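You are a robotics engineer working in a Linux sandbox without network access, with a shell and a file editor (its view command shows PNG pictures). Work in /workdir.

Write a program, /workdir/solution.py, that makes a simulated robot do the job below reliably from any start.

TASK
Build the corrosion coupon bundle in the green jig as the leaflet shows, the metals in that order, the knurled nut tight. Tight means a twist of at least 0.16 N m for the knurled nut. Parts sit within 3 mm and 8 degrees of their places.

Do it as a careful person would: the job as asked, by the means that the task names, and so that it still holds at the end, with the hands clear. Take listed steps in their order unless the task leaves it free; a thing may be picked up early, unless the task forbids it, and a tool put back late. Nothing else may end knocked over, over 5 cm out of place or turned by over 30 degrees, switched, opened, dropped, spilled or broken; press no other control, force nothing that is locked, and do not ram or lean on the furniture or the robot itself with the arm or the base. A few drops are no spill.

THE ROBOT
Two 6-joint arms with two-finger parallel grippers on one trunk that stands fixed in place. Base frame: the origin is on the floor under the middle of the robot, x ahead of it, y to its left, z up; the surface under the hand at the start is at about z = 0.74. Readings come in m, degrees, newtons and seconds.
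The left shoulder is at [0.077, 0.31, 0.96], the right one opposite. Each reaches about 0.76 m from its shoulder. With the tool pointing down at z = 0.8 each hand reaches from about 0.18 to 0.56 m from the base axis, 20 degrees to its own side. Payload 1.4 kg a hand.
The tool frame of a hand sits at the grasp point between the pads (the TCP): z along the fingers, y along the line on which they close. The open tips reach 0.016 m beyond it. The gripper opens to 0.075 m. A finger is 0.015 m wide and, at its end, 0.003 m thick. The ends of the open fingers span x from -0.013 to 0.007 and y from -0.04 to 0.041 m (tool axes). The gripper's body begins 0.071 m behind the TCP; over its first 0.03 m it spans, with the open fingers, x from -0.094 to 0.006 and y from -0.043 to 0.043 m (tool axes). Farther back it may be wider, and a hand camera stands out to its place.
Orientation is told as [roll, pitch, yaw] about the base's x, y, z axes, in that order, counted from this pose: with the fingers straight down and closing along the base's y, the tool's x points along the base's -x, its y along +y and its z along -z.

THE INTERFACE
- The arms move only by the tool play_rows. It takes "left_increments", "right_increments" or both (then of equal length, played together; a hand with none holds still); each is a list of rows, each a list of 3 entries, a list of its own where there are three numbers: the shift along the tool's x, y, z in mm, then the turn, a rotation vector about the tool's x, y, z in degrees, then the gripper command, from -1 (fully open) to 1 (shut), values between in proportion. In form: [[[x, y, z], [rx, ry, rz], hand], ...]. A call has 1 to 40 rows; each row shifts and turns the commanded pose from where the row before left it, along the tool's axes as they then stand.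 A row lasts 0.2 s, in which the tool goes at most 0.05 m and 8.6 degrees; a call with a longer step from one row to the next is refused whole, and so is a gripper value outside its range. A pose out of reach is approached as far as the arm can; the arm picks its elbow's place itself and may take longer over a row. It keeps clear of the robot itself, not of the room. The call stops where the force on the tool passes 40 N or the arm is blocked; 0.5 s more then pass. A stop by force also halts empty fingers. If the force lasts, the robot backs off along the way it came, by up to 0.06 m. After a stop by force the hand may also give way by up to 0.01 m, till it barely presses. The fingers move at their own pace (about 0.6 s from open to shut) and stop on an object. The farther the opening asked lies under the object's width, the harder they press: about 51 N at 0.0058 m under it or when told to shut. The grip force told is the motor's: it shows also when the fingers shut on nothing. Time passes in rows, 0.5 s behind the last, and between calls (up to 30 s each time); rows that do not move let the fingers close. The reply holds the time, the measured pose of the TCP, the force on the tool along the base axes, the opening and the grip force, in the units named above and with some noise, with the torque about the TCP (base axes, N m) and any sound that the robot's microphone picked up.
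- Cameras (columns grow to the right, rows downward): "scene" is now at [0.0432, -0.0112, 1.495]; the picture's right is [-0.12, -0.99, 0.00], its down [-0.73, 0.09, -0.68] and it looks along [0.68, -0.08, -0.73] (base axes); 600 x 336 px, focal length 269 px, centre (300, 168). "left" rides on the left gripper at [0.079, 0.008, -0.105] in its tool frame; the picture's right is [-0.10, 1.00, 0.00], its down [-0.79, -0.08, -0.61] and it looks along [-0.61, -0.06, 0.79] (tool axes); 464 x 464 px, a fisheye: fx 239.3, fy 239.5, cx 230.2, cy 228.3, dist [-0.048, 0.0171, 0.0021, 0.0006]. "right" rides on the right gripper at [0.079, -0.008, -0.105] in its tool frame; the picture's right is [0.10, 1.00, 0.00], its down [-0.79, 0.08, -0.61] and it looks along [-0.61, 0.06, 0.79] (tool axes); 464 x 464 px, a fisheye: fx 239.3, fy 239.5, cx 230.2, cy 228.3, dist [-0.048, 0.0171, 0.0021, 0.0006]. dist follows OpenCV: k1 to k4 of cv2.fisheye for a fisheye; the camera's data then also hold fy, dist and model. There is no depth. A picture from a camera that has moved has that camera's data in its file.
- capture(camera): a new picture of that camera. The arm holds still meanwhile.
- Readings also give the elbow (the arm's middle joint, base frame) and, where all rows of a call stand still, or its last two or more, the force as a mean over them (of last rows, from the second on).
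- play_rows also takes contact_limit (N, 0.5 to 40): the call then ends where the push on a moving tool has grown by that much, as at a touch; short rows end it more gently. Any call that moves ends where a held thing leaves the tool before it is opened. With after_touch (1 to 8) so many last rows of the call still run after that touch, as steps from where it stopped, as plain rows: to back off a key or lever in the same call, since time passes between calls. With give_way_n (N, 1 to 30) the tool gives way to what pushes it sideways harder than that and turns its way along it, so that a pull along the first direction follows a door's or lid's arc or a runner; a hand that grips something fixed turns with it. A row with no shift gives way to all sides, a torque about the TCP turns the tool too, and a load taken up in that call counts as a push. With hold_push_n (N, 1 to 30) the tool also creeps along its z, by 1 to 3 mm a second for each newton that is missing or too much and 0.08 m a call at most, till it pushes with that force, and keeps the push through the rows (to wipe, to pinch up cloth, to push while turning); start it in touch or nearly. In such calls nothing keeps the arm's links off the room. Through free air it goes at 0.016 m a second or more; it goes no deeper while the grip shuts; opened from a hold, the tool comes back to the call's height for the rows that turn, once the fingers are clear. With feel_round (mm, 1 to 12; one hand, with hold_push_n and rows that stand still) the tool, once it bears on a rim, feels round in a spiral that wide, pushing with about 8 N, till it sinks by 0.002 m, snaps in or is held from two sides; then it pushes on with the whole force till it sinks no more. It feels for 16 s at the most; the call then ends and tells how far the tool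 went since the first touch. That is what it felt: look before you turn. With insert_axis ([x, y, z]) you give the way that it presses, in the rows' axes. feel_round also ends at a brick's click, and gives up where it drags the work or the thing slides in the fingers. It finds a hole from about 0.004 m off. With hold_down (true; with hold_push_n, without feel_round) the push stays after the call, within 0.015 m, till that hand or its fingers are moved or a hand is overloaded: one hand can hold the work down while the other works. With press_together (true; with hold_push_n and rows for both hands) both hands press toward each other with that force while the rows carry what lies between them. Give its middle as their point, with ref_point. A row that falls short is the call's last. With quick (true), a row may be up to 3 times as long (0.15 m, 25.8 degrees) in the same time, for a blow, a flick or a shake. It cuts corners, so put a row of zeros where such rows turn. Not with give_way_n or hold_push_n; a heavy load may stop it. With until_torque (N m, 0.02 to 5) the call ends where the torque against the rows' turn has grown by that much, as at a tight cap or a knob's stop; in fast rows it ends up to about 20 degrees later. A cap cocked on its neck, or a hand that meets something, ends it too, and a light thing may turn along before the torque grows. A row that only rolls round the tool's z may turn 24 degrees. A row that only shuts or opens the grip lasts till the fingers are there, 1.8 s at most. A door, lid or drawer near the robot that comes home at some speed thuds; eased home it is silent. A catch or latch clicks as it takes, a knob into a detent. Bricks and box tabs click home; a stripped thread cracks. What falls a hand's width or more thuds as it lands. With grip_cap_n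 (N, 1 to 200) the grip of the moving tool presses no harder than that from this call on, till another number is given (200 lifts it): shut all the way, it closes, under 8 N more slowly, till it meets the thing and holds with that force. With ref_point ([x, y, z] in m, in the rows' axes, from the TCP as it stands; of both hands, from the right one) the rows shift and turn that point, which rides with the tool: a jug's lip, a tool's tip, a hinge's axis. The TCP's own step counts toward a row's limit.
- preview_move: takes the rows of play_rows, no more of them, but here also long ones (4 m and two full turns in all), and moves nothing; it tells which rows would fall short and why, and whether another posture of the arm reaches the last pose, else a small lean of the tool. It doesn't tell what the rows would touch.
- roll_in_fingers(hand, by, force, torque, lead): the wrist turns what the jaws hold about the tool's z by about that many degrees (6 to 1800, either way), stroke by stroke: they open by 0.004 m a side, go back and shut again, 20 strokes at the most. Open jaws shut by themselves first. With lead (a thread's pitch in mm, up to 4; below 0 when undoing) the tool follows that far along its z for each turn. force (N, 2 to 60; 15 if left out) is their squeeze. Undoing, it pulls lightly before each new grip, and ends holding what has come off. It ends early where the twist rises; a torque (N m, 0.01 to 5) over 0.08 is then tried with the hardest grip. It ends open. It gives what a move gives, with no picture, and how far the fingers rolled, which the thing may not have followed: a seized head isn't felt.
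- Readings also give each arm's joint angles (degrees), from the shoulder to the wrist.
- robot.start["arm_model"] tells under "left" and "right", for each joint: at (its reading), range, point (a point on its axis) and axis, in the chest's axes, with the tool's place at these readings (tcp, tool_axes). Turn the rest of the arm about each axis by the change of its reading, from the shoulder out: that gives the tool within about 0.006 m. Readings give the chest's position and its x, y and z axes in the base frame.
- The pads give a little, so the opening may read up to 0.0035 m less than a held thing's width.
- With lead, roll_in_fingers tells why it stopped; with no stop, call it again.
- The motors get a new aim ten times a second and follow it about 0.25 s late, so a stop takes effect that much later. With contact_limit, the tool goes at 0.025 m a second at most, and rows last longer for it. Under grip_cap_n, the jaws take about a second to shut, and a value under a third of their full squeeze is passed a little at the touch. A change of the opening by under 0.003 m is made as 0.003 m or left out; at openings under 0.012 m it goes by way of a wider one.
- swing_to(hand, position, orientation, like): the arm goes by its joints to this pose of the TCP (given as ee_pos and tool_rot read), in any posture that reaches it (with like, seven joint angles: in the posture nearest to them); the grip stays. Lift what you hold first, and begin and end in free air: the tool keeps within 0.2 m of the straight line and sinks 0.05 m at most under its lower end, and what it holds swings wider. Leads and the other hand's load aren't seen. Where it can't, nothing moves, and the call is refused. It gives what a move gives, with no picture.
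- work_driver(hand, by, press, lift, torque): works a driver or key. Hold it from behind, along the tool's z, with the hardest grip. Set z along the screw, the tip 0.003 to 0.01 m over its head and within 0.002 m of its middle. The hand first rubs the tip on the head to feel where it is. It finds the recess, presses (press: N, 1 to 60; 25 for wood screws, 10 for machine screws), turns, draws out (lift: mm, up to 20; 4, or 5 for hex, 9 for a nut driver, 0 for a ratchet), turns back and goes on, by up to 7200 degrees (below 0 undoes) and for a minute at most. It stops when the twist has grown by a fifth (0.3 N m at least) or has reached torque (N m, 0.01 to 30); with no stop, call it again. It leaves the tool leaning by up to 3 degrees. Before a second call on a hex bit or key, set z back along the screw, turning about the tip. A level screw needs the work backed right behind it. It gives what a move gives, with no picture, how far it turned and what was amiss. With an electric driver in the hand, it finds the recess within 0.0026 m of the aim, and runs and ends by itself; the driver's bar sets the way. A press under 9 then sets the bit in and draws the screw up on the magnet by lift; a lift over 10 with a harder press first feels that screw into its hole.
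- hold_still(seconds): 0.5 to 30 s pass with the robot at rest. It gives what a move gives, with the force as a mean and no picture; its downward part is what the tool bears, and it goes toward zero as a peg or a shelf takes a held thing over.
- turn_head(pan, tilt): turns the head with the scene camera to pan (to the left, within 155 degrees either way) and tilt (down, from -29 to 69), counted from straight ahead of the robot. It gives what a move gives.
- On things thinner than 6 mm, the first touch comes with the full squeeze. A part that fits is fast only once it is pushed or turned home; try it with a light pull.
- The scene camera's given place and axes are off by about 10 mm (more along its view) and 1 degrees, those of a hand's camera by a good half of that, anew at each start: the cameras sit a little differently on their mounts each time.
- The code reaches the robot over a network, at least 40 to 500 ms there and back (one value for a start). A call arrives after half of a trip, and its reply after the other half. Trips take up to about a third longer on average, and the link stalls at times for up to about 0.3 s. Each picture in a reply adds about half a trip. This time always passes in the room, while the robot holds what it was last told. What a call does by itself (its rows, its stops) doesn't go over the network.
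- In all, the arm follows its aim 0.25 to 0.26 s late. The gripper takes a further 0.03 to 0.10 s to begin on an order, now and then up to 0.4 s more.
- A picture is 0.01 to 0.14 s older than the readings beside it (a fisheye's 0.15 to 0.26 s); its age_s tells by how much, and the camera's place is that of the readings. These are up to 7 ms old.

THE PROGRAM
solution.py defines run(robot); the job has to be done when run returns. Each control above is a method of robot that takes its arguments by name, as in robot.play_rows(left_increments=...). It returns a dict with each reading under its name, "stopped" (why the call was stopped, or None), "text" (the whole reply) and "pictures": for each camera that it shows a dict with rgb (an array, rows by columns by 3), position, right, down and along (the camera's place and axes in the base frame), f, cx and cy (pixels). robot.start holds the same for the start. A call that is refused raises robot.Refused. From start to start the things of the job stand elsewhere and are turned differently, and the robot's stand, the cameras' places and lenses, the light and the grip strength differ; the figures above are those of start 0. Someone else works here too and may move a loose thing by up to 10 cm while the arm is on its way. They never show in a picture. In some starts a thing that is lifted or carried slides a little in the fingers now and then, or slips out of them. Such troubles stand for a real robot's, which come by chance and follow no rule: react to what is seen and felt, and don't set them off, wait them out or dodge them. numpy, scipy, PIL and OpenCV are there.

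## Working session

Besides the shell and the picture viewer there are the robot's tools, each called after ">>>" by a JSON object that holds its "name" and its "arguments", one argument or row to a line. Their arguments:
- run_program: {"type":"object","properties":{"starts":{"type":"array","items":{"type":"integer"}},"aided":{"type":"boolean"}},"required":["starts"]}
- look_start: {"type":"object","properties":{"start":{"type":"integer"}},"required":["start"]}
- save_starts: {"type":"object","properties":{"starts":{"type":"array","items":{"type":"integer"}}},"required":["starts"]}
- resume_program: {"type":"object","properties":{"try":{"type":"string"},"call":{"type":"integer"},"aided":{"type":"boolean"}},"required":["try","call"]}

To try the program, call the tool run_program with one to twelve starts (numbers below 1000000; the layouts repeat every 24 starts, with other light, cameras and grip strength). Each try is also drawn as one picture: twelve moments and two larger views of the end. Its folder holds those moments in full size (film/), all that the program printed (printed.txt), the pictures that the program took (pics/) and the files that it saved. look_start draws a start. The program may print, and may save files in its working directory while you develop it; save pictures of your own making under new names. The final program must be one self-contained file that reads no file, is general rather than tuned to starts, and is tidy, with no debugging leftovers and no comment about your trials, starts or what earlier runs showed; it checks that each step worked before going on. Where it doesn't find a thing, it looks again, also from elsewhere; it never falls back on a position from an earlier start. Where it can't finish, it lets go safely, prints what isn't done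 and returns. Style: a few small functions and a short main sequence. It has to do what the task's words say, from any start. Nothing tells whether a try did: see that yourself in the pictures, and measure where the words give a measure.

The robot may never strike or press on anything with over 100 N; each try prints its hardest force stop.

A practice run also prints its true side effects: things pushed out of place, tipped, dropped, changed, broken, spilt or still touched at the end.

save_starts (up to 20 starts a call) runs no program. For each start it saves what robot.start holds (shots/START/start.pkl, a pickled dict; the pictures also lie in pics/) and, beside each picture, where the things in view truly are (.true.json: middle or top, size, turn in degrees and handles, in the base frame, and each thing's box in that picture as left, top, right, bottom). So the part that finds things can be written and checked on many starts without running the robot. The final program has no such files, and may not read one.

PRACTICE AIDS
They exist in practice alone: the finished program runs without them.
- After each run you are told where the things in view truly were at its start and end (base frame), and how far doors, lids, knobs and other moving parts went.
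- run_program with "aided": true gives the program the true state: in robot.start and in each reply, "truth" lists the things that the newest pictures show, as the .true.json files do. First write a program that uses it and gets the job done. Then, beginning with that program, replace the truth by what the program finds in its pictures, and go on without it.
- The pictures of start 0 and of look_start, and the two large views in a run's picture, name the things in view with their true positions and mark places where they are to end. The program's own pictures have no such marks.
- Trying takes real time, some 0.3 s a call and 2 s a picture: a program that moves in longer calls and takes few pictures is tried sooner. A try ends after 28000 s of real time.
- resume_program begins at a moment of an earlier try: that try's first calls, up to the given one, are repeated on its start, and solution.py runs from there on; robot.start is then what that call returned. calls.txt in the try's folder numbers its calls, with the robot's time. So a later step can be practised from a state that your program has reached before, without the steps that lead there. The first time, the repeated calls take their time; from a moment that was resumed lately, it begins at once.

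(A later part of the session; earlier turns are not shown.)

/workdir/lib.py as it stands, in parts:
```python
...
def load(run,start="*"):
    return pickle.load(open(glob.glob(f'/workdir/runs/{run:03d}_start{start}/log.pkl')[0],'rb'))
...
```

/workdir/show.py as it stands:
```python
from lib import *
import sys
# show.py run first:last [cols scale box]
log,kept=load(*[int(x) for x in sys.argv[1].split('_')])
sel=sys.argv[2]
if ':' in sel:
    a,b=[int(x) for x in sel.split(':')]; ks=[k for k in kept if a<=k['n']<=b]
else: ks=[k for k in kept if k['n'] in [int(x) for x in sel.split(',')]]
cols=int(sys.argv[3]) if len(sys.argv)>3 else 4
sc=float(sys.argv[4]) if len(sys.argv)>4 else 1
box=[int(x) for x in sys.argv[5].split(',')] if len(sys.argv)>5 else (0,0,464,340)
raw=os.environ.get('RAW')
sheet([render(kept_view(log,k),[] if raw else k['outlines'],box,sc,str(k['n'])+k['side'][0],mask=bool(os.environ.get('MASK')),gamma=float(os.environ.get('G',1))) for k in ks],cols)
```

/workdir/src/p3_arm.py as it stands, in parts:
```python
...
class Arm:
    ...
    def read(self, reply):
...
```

View /workdir/v/b.png

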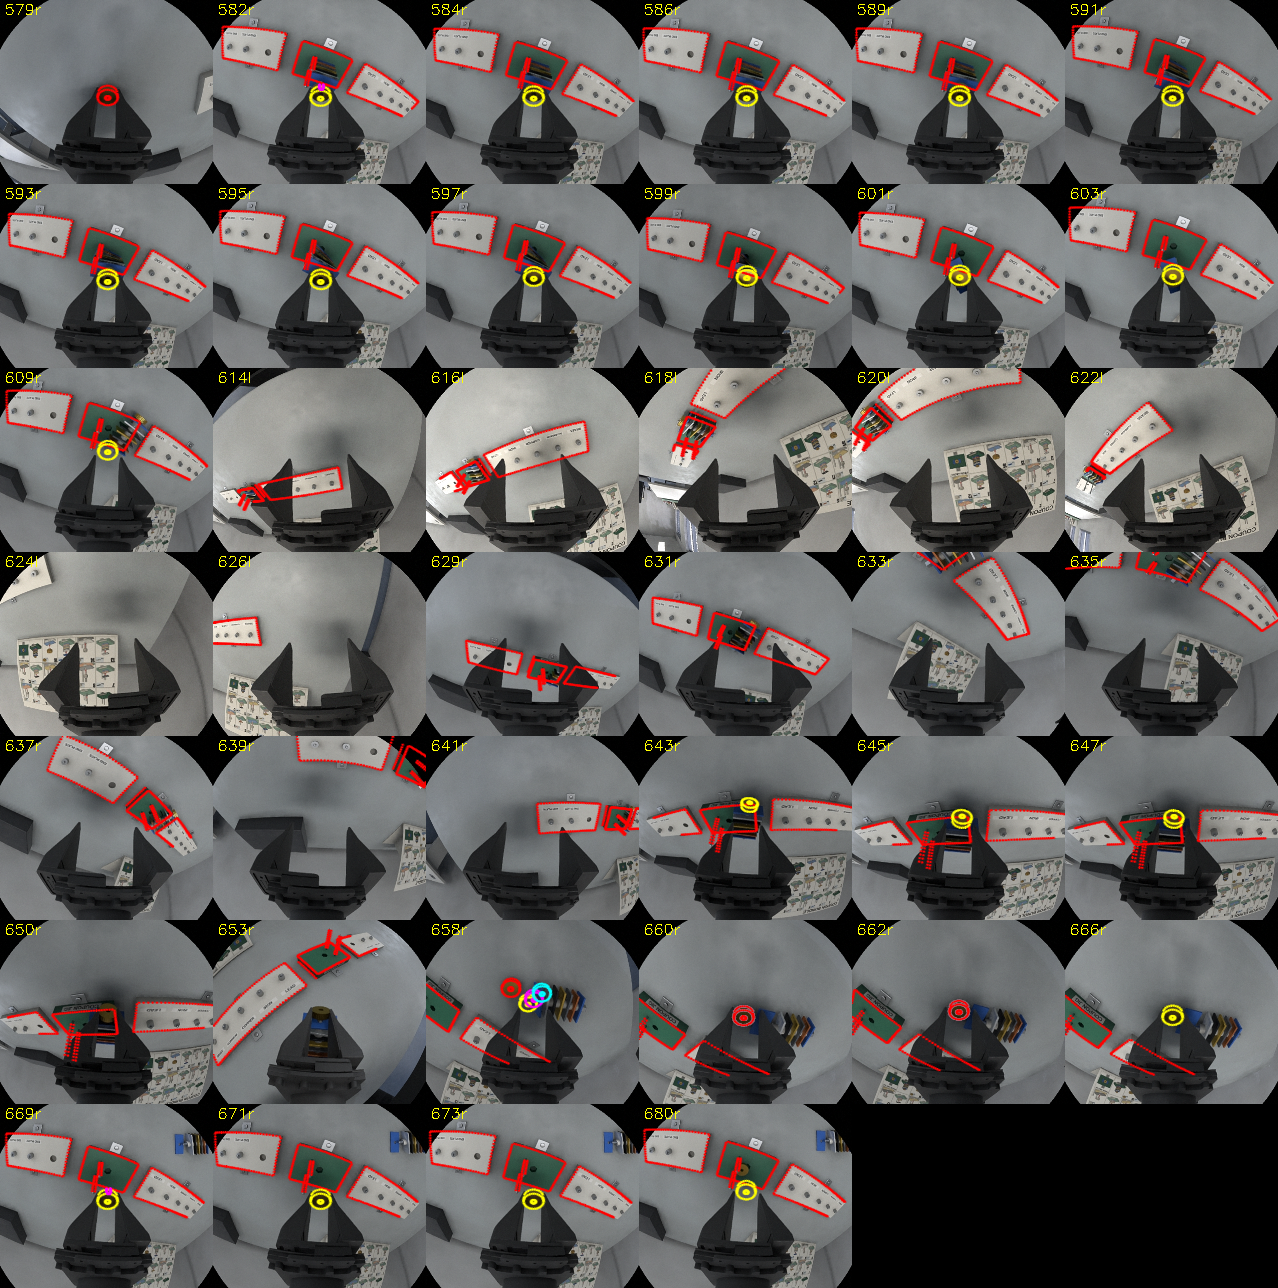

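```bash
cd /workdir && cat > t8.py <<'E'
import glob,re,numpy as np
np.set_printoptions(precision=1,suppress=True)
for d in sorted(glob.glob('runs/02[1-9]*')+glob.glob('runs/03*')):
    try: L=open(d+'/notes.txt').read().splitlines()
    except Exception: continue
    hs=[]
    for l in L:
        w=l.split()
        if len(w)<2: continue
        if w[1]=='PLAN': hs=[]; name=w[2]
        m=re.match(r'\[(\d+)\] hold ([\d.]+) .*true-est (.{5}) \[(.*)\] tilt (\d+)',l)
        if m:
            hs.append((int(m[1]),float(m[2]),np.array(m[4].split(),float),int(m[5])))
            if len(hs)==2:
                a,b=hs
                if np.linalg.norm(b[2]-a[2])>2.6 or b[3]>3 or b[1]<a[1]-0.22: print(d[5:],name,a,b)
E
python t8.py; grep -c " PLAN" runs/02[1-9]*/notes.txt runs/03*/notes.txt | awk -F: '{s+=$2} END{print s}'
```

```text
022_start49 brass (295, 0.9, array([ 0.4, -2.8,  0.9]), 0) (298, 0.86, array([-0.7, -0.3,  0.1]), 1)
022_start49 end (558, 0.99, array([ 2.3, -2. , -0.7]), 0) (561, 0.82, array([-0.7,  0.2,  0.2]), 2)
022_start50 copper (695, 1.0, array([-0.1,  0.4, -0.1]), 180) (698, 0.8, array([-1.1,  0.2,  0.6]), 179)
022_start50 iron (900, 0.96, array([-0.4, -0.8,  0. ]), 180) (903, 0.8, array([-0.3, -0.4, -0.1]), 180)
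022_start51 copper (315, 0.59, array([-0.7, -1.3,  0.5]), 0) (318, 0.8, array([-0.7,  0.2,  0.5]), 12)
022_start51 spacer (606, 0.82, array([-2.1, -0.3,  0.6]), 0) (609, 0.57, array([ 0.3, -0.3, -0.2]), 0)
022_start57 tie (418, 0.48, array([-1.6, -0.1, -0.4]), 1) (421, 0.92, array([-1.1, -0.8,  2.2]), 0)
022_start57 copper (586, 0.96, array([-0.1,  0.9,  0.6]), 180) (589, 0.9, array([-1.6, -0.5,  0.3]), 179)
022_start57 aluminium (883, 0.97, array([ 0.2, -0.3,  0.1]), 0) (886, 0.68, array([-0.6, -0.4,  0.3]), 1)
022_start57 spacer (923, 0.74, array([ 0.4,  0.9, -1.7]), 0) (926, 0.8, array([-1.1, -0.5,  0.2]), 1)
022_start57 knurled (1020, 0.88, array([-0. , -2.1, -2.1]), 1) (1023, 1.0, array([-1.3,  0.1,  0.3]), 1)
022_start61 copper (575, 1.0, array([ 1.3, -2. ,  0.8]), 0) (578, 0.84, array([-1.2, -0.4,  0.8]), 1)
022_start61 spacer (644, 0.82, array([-0.4,  0.6,  0.3]), 0) (647, 0.56, array([-0.4,  0.3, -0.3]), 0)
022_start61 spacer (689, 0.34, array([0.2, 2.8, 0.8]), 0) (692, 0.72, array([-0.1,  0. , -0.2]), 1)
022_start61 spacer (789, 0.69, array([-2. ,  3.3,  1.7]), 1) (792, 0.57, array([-0.6,  0.3, -0.2]), 1)
022_start61 aluminium (921, 0.99, array([ 0.2, -0.6,  0.2]), 0) (924, 0.68, array([-0.4, -0.7,  0.1]), 0)
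025_start73 spacer (96, 0.5, array([ 1.3,  1.8, -1.2]), 0) (99, 0.74, array([-1.1, -0.7, -0.1]), 1)
025_start73 copper (121, 0.91, array([0.1, 0.5, 0.8]), 0) (124, 0.67, array([-1. ,  0.3,  0.2]), 0)
025_start73 spacer (200, 0.78, array([ 2.1,  4. , -0.7]), 0) (203, 0.89, array([-0.5, -0.7, -0. ]), 1)
025_start73 iron (273, 0.84, array([0.3, 1.1, 0.6]), 0) (276, 0.61, array([-0.4, -0.2, -0.3]), 0)
025_start78 spacer (294, 0.68, array([ 3.7,  1.4, -4.7]), 0) (297, 0.91, array([-0.3, -0.3,  0.3]), 2)
025_start78 iron (403, 0.93, array([ 0.6,  1. , -0.1]), 0) (406, 0.92, array([-2.1, -0.7, -0.9]), 0)
025_start78 spacer (436, 0.69, array([-0.6,  3.3,  1. ]), 0) (439, 0.57, array([ 0.5, -1.3,  1.4]), 1)
025_start78 aluminium (475, 1.0, array([0.1, 1.9, 0.2]), 0) (478, 0.77, array([-0.4, -0.2,  0.2]), 0)
025_start80 lead (239, 0.95, array([-0.5, -0.9,  0.3]), 180) (242, 0.91, array([-0.6, -0.1,  0.5]), 179)
025_start80 aluminium (517, 0.99, array([-1.8, -1. , -0.1]), 0) (520, 0.69, array([-0. , -0.7,  0. ]), 1)
025_start81 spacer (100, 0.82, array([-0.4, -0.7,  3.8]), 0) (103, 0.82, array([-0.8, -0. , -0.2]), 1)
025_start81 spacer (169, 0.7, array([0.1, 2.1, 1.9]), 0) (172, 0.75, array([ 0. , -0.4,  0.5]), 1)
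025_start81 spacer (225, 0.59, array([0.1, 3.9, 0.5]), 1) (228, 0.7, array([-0.4, -0.7, -0.4]), 0)
025_start81 aluminium (446, 1.0, array([-1. , -0.3,  0.6]), 0) (449, 0.72, array([-1.1, -0.1,  0.6]), 0)
025_start83 spacer (96, 0.86, array([-0.9,  0.3,  0.2]), 0) (99, 0.59, array([-0.7, -0.3,  0.5]), 0)
025_start83 spacer (200, 0.7, array([ 2. , -0.6, -1.6]), 0) (203, 0.68, array([-0.7,  0.3, -0.5]), 1)
025_start83 spacer (301, 0.57, array([-0.6, -2.2,  0.8]), 0) (304, 0.54, array([ 0.2,  0.2, -0.1]), 1)
025_start84 spacer (95, 0.69, array([ 1.3,  0.9, -2.1]), 0) (98, 0.79, array([-0.7,  0. ,  0.1]), 1)
025_start84 spacer (167, 0.45, array([2.6, 0.9, 0.6]), 1) (170, 0.83, array([-0.8, -0.2, -0.3]), 1)
025_start84 lead (211, 0.99, array([ 1.3, -0.7, -0.3]), 1) (214, 0.95, array([-1.3,  0.1,  0.6]), 1)
025_start84 spacer (308, 0.56, array([-0.9, -0.7, -2.6]), 1) (311, 0.67, array([-0.1, -0.2,  0. ]), 1)
025_start84 aluminium (421, 0.97, array([ 0.4, -0.9,  0. ]), 0) (424, 0.73, array([-0.8, -0.6,  0.7]), 1)
025_start85 copper (149, 0.98, array([ 1.5, -1.1, -1.2]), 0) (152, 0.84, array([-1.1,  0.1,  0.5]), 2)
025_start85 spacer (333, 0.35, array([-0.4,  0.2,  0.6]), 0) (336, 0.75, array([-1.7, -0.9, -2.8]), 1)
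025_start85 spacer (381, 0.7, array([ 1.9,  1.8, -1.5]), 0) (384, 0.7, array([-1.9, -0.2,  0.4]), 1)
025_start85 aluminium (427, 0.97, array([ 0. , -0.4,  0.3]), 0) (430, 0.65, array([-0.5, -0.4,  0.1]), 1)
025_start85 spacer (450, 0.81, array([ 1.7,  0.4, -1.3]), 0) (453, 0.67, array([-2.8, -0.3,  0.6]), 1)
025_start86 copper (192, 0.99, array([ 1.2, -2.4,  0.5]), 180) (195, 0.7, array([-0.9,  0. ,  0.2]), 179)
025_start86 iron (401, 0.95, array([-1.4, -0.5, -0.3]), 0) (404, 0.64, array([-0.9, -0.1,  0.2]), 2)
025_start86 aluminium (493, 0.9, array([ 0.5, -1.3, -0.6]), 0) (496, 0.63, array([-1.3, -0.2,  0.5]), 1)
025_start86 knurled (601, 1.0, array([0.4, 2.4, 2.3]), 0) (604, 0.95, array([-0.6, -0.4, -1.5]), 0)
025_start87 copper (144, 0.91, array([ 1.5, -2.7,  0.7]), 0) (147, 0.67, array([-1.2, -0.1,  0.3]), 1)
025_start87 lead (215, 0.99, array([ 2.5, -2.2,  0.1]), 0) (218, 0.79, array([-1.4, -0.3, -0. ]), 1)
025_start87 brass (289, 0.95, array([ 1.4, -0.5, -1. ]), 0) (292, 0.65, array([-1.1, -0.1,  0.4]), 1)
025_start87 spacer (312, 0.42, array([2.8, 2.3, 0.2]), 0) (315, 0.6, array([-0.4, -0.2, -0.5]), 0)
025_start87 iron (335, 0.82, array([ 0.3, -4.7,  1.9]), 1) (338, 1.0, array([-4.9, -0.7,  1. ]), 0)
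025_start87 spacer (454, 0.39, array([1.8, 1.3, 2. ]), 0) (457, 0.48, array([ 0.2, -0.5, -0.3]), 1)
025_start87 aluminium (499, 0.98, array([ 0.3, -1. , -0.3]), 0) (502, 0.63, array([-0.9,  0. , -0.2]), 1)
025_start87 knurled (574, 1.0, array([-0.8, -0.1,  0.1]), 0) (577, 0.87, array([ 2. ,  0.2, -2.1]), 4)
025_start89 spacer (212, 0.69, array([-0.6, -1.1,  3.3]), 0) (215, 0.81, array([-0.1, -0.3, -0.4]), 1)
025_start92 knurled (426, 1.0, array([0.7, 1.9, 1.3]), 0) (429, 1.0, array([-0.2, -0.5,  0. ]), 1)
030_start100 spacer (253, 0.3, array([ 4.4, -0.4,  1.9]), 1) (256, 0.72, array([-0.5, -0.4, -0.3]), 1)
030_start100 spacer (295, 0.72, array([-5.1, -4.4,  2. ]), 0) (298, 0.69, array([-0.5, -0.9,  0.2]), 1)
030_start100 aluminium (322, 0.9, array([ 0.3, -0.6,  0.5]), 0) (325, 0.67, array([-1.8, -0.3,  0.2]), 2)
030_start100 spacer (372, 0.68, array([-3.7,  0.4, -2.5]), 0) (375, 0.62, array([-1.7, -0.2, -0.5]), 0)
030_start101 lead (249, 0.92, array([ 0.9, -3.5, -0.1]), 0) (252, 0.92, array([-1.2, -0.2, -0.1]), 1)
030_start101 spacer (372, 0.37, array([ 3.1,  2.1, -0.3]), 0) (375, 0.65, array([-0.8, -0.2,  0.4]), 1)
030_start101 aluminium (487, 0.99, array([ 0.1, -1.2,  0.2]), 0) (490, 0.71, array([-0.1,  0.1, -0.1]), 1)
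030_start101 knurled (607, 0.98, array([1.1, 1.4, 1.5]), 0) (610, 1.0, array([-0.6, -1. ,  0.3]), 1)
030_start103 copper (128, 0.99, array([-0.3, -0. ,  0.3]), 0) (131, 0.8, array([ 2.2, -2.3,  4.2]), 1)
030_start103 spacer (217, 0.46, array([-1.7, -2.5, -1.1]), 0) (220, 0.33, array([-4.3, -0.5, -0.2]), 0)
030_start109 iron (451, 0.7, array([-0.9, -0.3, -2.2]), 1) (454, 0.71, array([-0.1, -0.5,  0.6]), 1)
030_start109 aluminium (533, 0.93, array([ 1.2, -3.1, -0.4]), 0) (536, 0.72, array([-0.1, -0. ,  0.7]), 1)
030_start109 knurled (651, 0.9, array([-2.2, -0.1, -1.7]), 1) (654, 0.98, array([-0.6, -0.4,  0.4]), 1)
030_start112 copper (124, 0.94, array([-0.4,  0.3,  0.6]), 0) (127, 0.69, array([-0.8, -0.2,  0.1]), 0)
030_start112 spacer (206, 0.8, array([-1.1,  2.8,  1. ]), 0) (209, 0.73, array([ 0.5, -0.8,  0.3]), 1)
030_start112 brass (231, 0.85, array([ 0. , -0.8,  1.2]), 0) (234, 0.75, array([-2.5,  0.1, -0.3]), 1)
030_start112 iron (298, 0.83, array([-0.4,  1.4,  0.7]), 0) (301, 0.58, array([-1.7, -0.8,  0.4]), 1)
030_start114 copper (135, 0.99, array([ 1.4,  0.1, -1.3]), 0) (138, 0.76, array([-1.4, -0.5,  0.5]), 1)
030_start114 spacer (159, 0.54, array([ 4.6,  1.1, -4.5]), 1) (162, 0.53, array([-0.1,  0.2, -0.1]), 1)
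030_start114 lead (202, 0.89, array([ 1.7,  0.1, -1.5]), 0) (205, 0.85, array([-1.2, -0.6,  0.5]), 1)
030_start114 spacer (228, 0.73, array([-0.1,  1.9,  1.9]), 0) (231, 0.41, array([0.3, 0.1, 0.1]), 1)
030_start114 brass (269, 1.0, array([ 1.6,  0.2, -1.2]), 0) (272, 0.77, array([-1.3,  0.2,  0.3]), 0)
030_start114 iron (339, 0.95, array([ 1.5,  0.9, -1.2]), 0) (342, 0.73, array([-0.8, -0.5,  0.5]), 1)
030_start117 spacer (332, 0.69, array([ 0.8, -4.2,  2.3]), 0) (335, 0.58, array([-0.5, -0.3, -0.5]), 1)
030_start118 spacer (276, 0.35, array([-0.9, -2.7, -3.9]), 0) (279, 0.69, array([ 0.4, -1.8,  0. ]), 1)
030_start96 spacer (273, 0.86, array([1.6, 2. , 0. ]), 0) (276, 0.74, array([-0.4, -0.4, -0.1]), 1)
030_start96 iron (298, 0.85, array([0.2, 1.8, 0.8]), 0) (301, 0.93, array([-1.8, -0.5, -0.1]), 0)
030_start98 spacer (144, 0.85, array([ 2.9,  1. , -2.7]), 0) (147, 0.73, array([-0.8, -0.3,  0.4]), 1)
030_start98 spacer (193, 0.77, array([ 1.9, -0.9, -1.4]), 0) (196, 0.74, array([-0.5, -0.5, -0. ]), 1)
031_start102 copper (144, 0.94, array([ 1.8, -0.3, -1.4]), 0) (147, 0.67, array([-0.8,  0.3, -0.3]), 1)
031_start102 lead (228, 0.93, array([ 1.2,  0. , -1.6]), 0) (231, 0.84, array([-1.1, -0.1,  0.5]), 1)
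031_start102 spacer (255, 0.62, array([ 3. ,  0.7, -4.7]), 1) (258, 0.62, array([-0.1,  0.1, -0.5]), 1)
031_start102 brass (298, 0.97, array([ 2.3, -0.4, -1.7]), 0) (301, 0.73, array([-1.5, -0.3,  0.3]), 1)
031_start102 spacer (327, 0.68, array([-1. , -0.2,  0.1]), 0) (330, 0.45, array([ 0.3, -0.4, -0.9]), 1)
031_start102 iron (370, 0.83, array([ 1.2, -0.3, -1.8]), 0) (373, 0.63, array([-1.2, -0.5, -0.2]), 1)
031_start102 spacer (395, 0.71, array([ 1.9, -0.3, -1.6]), 0) (398, 0.71, array([-1.9, -0.4, -0.2]), 1)
031_start102 aluminium (442, 1.0, array([ 1.4,  0.5, -1.7]), 0) (445, 0.71, array([-0.4, -0.3, -0.3]), 0)
031_start118 end (70, 0.89, array([ 0. , -0.3,  0.7]), 0) (73, 0.8, array([ 0.5, -0.4, -2.6]), 0)
031_start118 lead (190, 0.62, array([0.4, 2.4, 0.5]), 0) (193, 0.78, array([-1.3, -0.8,  0.5]), 3)
031_start118 spacer (264, 0.36, array([ 5.5, -0.1, -0.1]), 1) (267, 0.62, array([-0.8, -0.1, -1.6]), 0)
031_start118 spacer (355, 0.79, array([ 0.9, -0.1, -3.7]), 1) (358, 0.68, array([-1.7, -1.2,  0.5]), 1)
031_start118 spacer (440, 0.52, array([ 2.1, -1.3, -4.4]), 0) (443, 0.7, array([ 0.7, -2.3,  0.4]), 1)
031_start118 knurled (509, 1.0, array([0.4, 1.2, 3.7]), 2) (512, 1.0, array([-0.7, -0.1, -0.3]), 1)
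031_start121 spacer (210, 0.76, array([1.8, 4.5, 1. ]), 0) (213, 0.73, array([-1.2, -0.1,  0.2]), 1)
031_start123 spacer (352, 0.74, array([-1. ,  2.9,  2.4]), 0) (355, 0.56, array([ 0.2, -0.5,  0.5]), 1)
031_start123 aluminium (375, 0.62, array([ 0.4, -0.5,  0.6]), 0) (378, 0.51, array([0.2, 0. , 0.2]), 9)
031_start124 spacer (293, 0.69, array([-2.8, -2.5,  1.4]), 0) (296, 0.58, array([ 0. , -0.3, -0.6]), 1)
031_start124 spacer (374, 0.89, array([-3.9,  0.2, -1.8]), 0) (377, 0.76, array([-0.4,  0.1,  0.7]), 1)
031_start124 knurled (499, 0.98, array([-2.3,  1.7, -1.9]), 0) (502, 0.98, array([-1.2,  0.9,  0.5]), 0)
031_start131 spacer (276, 0.69, array([ 2.2,  0. , -2. ]), 0) (279, 0.63, array([-0.2,  0.1, -0.5]), 1)
031_start131 spacer (331, 0.69, array([-1.2, -2.7,  0.7]), 0) (334, 0.66, array([ 0.6, -0.7, -0.5]), 0)
031_start131 iron (355, 0.86, array([-0. ,  1.5,  0.7]), 0) (358, 0.99, array([ 2.9, -0.1, -1.5]), 1)
031_start137 brass (460, 0.8, array([ 0.5, -1.9,  0.4]), 0) (463, 0.8, array([-1.1,  0.3, -1.5]), 1)
031_start137 knurled (722, 1.0, array([-0.4,  1.9,  1.7]), 0) (725, 0.98, array([-0.5, -0.6,  0.1]), 1)
031_start138 spacer (161, 0.58, array([ 1.7,  0.2, -2.2]), 1) (164, 0.54, array([-0.4, -0.2,  0.1]), 2)
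031_start138 lead (207, 0.91, array([ 1.1,  0.6, -0.7]), 0) (210, 0.89, array([-1.5, -0.6,  0.5]), 1)
031_start138 spacer (231, 0.71, array([0.6, 0.6, 1. ]), 0) (234, 0.44, array([ 0.3, -0.2,  0.2]), 1)
031_start138 iron (347, 0.98, array([ 1.2,  1.3, -0.7]), 0) (350, 0.83, array([-1.1, -0.1,  0.4]), 2)
031_start138 aluminium (438, 0.97, array([ 1.1,  0.7, -0.7]), 0) (441, 0.74, array([-0.8,  0.1,  0.6]), 1)
031_start138 knurled (561, 0.92, array([-1.7,  3.3, -0.6]), 2) (564, 1.0, array([-0.5, -0.5,  0.5]), 1)
031_start139 iron (302, 0.77, array([ 0.4, -2.1,  0.9]), 0) (305, 0.97, array([-2.2, -0.9,  0. ]), 1)
031_start139 aluminium (417, 0.99, array([-0.3, -0.9, -1.4]), 0) (420, 0.63, array([-0.1, -0.4,  0.1]), 0)
031_start139 end (488, 0.61, array([-0.3,  2.8,  1.5]), 1) (491, 0.88, array([-1.1, -0.2,  0.6]), 1)
031_start143 spacer (165, 0.78, array([-0.1,  0.5,  0.2]), 0) (168, 0.52, array([-0.6, -0.1,  0.5]), 1)
031_start143 brass (339, 1.0, array([-0.4, -0.8,  0.8]), 0) (342, 0.68, array([-0.4, -0.1,  0.7]), 1)
031_start143 aluminium (486, 0.98, array([-0.2, -0.5,  0.6]), 0) (489, 0.65, array([ 0.1, -0.5, -0.1]), 1)
031_start143 knurled (579, 1.0, array([0.4, 1.4, 1.4]), 0) (582, 0.27, array([-1.9, -1.2, -6.2]), 1)
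031_start96 spacer (144, 0.74, array([-0.2,  0.5, -0.1]), 0) (147, 0.51, array([-0.4, -0.8,  0.1]), 0)
637
```

```bash
cd /workdir && cat > t1.py <<'E'
from lib import *
import sys
log,kept=load(31,123)
s='left'
for n in range(374,433):
    name,k,r=log[n]
    if name=='capture': continue
    print(n,len(k.get(s+'_increments',[])),np.array(r[s+'_ee_pos'])*1000,r[s+'_contact_force'],r[s+'_width'],r[s+'_joint angles'],(r['stopped'] or '')[:60])
print(np.array(log[0][2]['arm_model'][s]['range']))
E
OMP_NUM_THREADS=1 python t1.py; OMP_NUM_THREADS=1 python show.py 31_123 375:405 5 1.3 130,100,330,300
```

```text
374 1 [514.6 341.8 778. ] [-6.3, -0.4, 2.6] 0.0495 [-5.8, 48.6, 0.0, 81.3, 46.7, 103.4, 87.1] 
376 6 [516.9 343.  796.1] [0.8, 0.1, -3.4] 0.0495 [-5.9, 47.2, 0.0, 79.3, 50.1, 103.4, 87.1] 
377 21 [479.2  57.9 848. ] [3.3, -1.5, 1.2] 0.0495 [29.3, 61.8, 0.0, 40.3, 74.0, 96.1, 32.5] 
379 14 [502.6  44.7 863.1] [1.9, -1.2, 0.7] 0.0495 [28.9, 64.5, 0.0, 31.5, 74.7, 94.8, 32.1] 
381 12 [500.8  42.2 865.7] [-2.7, 3.2, -1.1] 0.0495 [28.9, 65.9, 0.0, 28.2, 76.9, 93.8, 32.0] 
383 12 [499.9  42.6 864.1] [-7.0, 4.4, -0.3] 0.0495 [28.9, 65.0, 0.0, 30.4, 75.7, 93.6, 32.1] 
385 4 [496.7  44.2 859.3] [-6.6, 4.0, 2.3] 0.0495 [28.9, 65.0, 0.0, 31.4, 75.6, 93.6, 32.1] 
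387 13 [490.9  46.  870.6] [-6.7, 4.4, -0.5] 0.0495 [28.9, 63.2, 0.0, 32.4, 77.0, 93.3, 32.3] 
389 12 [492.8  46.8 871.1] [-6.1, 4.3, -0.2] 0.0495 [28.7, 63.9, 0.0, 30.9, 77.6, 93.3, 31.8] 
391 12 [490.3  47.5 868.3] [7.2, -4.0, 0.6] 0.0495 [28.9, 63.1, 0.0, 33.2, 76.5, 93.4, 31.9] 
393 8 [496.6  44.1 860.6] [5.3, -2.0, 2.8] 0.0495 [28.9, 67.2, 0.0, 26.9, 78.5, 93.4, 32.0] 
395 12 [494.5  45.7 863. ] [3.5, -0.5, 1.6] 0.0495 [28.7, 64.6, 0.0, 31.3, 76.5, 93.1, 31.9] 
397 13 [491.7  47.3 875.8] [-3.4, 2.2, 0.6] 0.0495 [28.8, 63.4, 0.0, 30.8, 78.1, 93.3, 31.9] 
399 12 [486.8  50.7 870.6] [7.9, -3.3, 0.4] 0.0495 [28.6, 62.5, 0.0, 33.8, 77.3, 93.0, 32.1] 
401 10 [495.1  43.7 861.3] [-6.4, 3.3, 0.0] 0.0495 [28.9, 66.8, 0.0, 27.4, 78.6, 93.1, 32.3] 
403 11 [471.7  55.  843.6] [2.0, -0.6, 0.3] 0.0499 [29.0, 63.7, 0.0, 38.0, 76.5, 92.9, 32.2] stopped in row 7 (left hand): the force on the tool passed i
404 10 [436.1  76.7 806.2] [-7.4, 3.4, -0.1] 0.0499 [29.1, 68.0, 0.0, 40.6, 81.5, 93.7, 32.1] 
406 19 [488.6  46.8 863.7] [-3.0, 1.8, -0.1] 0.0499 [29.0, 64.0, 0.0, 32.5, 77.0, 93.4, 31.7] 
408 13 [490.1  47.4 875.3] [-6.8, 4.1, -1.5] 0.0499 [28.8, 64.9, 0.0, 28.0, 80.1, 93.0, 31.1] 
410 12 [491.2  46.5 862.9] [-6.4, 3.7, -0.8] 0.0499 [28.8, 64.3, 0.0, 32.1, 76.6, 93.0, 31.4] 
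412 2 [494.6  45.  864.8] [2.8, -1.7, 1.1] 0.0499 [28.8, 66.0, 0.0, 28.3, 78.3, 93.0, 31.4] 
414 12 [492.1  46.9 865.5] [-6.4, 3.8, -0.2] 0.0499 [28.8, 65.5, 0.0, 29.1, 78.5, 93.0, 30.8] 
416 12 [490.2  45.5 865. ] [-7.0, 3.7, -0.7] 0.0499 [29.0, 65.2, 0.0, 29.8, 78.3, 93.0, 31.0] 
418 12 [490.8  47.9 865.9] [0.7, 0.0, 1.6] 0.0499 [28.8, 64.1, 0.0, 31.8, 77.2, 93.1, 31.0] 
420 2 [491.9  45.5 866.3] [2.4, -1.8, 0.0] 0.0499 [28.9, 65.2, 0.0, 29.6, 78.2, 93.1, 31.1] 
422 12 [485.   48.9 861.2] [0.0, 1.4, -1.9] 0.0499 [28.9, 64.3, 0.0, 32.5, 77.8, 93.0, 31.5] 
424 13 [487.4  47.2 882.2] [-7.0, 3.6, -1.2] 0.0499 [28.9, 63.3, 0.0, 29.5, 80.0, 92.9, 31.6] 
426 12 [490.6  44.8 869.4] [-7.3, 4.1, -0.8] 0.0499 [28.9, 64.7, 0.0, 29.9, 78.3, 92.9, 31.7] 
428 5 [488.6  47.5 858.1] [5.1, -2.7, 0.3] 0.0499 [28.8, 65.5, 0.0, 30.9, 77.9, 92.9, 31.7] 
429 2 [488.7  46.7 850.7] [6.5, -2.8, 2.3] 0.0499 [28.9, 65.5, 0.0, 32.5, 76.3, 92.9, 31.8] 
430 1 [489.3  46.1 850.4] [6.5, -3.3, -0.3] 0.0569 [28.9, 65.1, 0.0, 33.5, 75.5, 93.0, 31.8] 
431 4 [485.4  48.7 872.2] [8.2, -4.3, 0.8] 0.0569 [28.9, 63.1, 0.0, 32.3, 78.4, 92.9, 31.8] 
[[-148.  173.]
 [ -88.  118.]
 [   0.    0.]
 [   2.  175.]
 [ -88.   88.]
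 [   2.  178.]
 [-118.  118.]]
```

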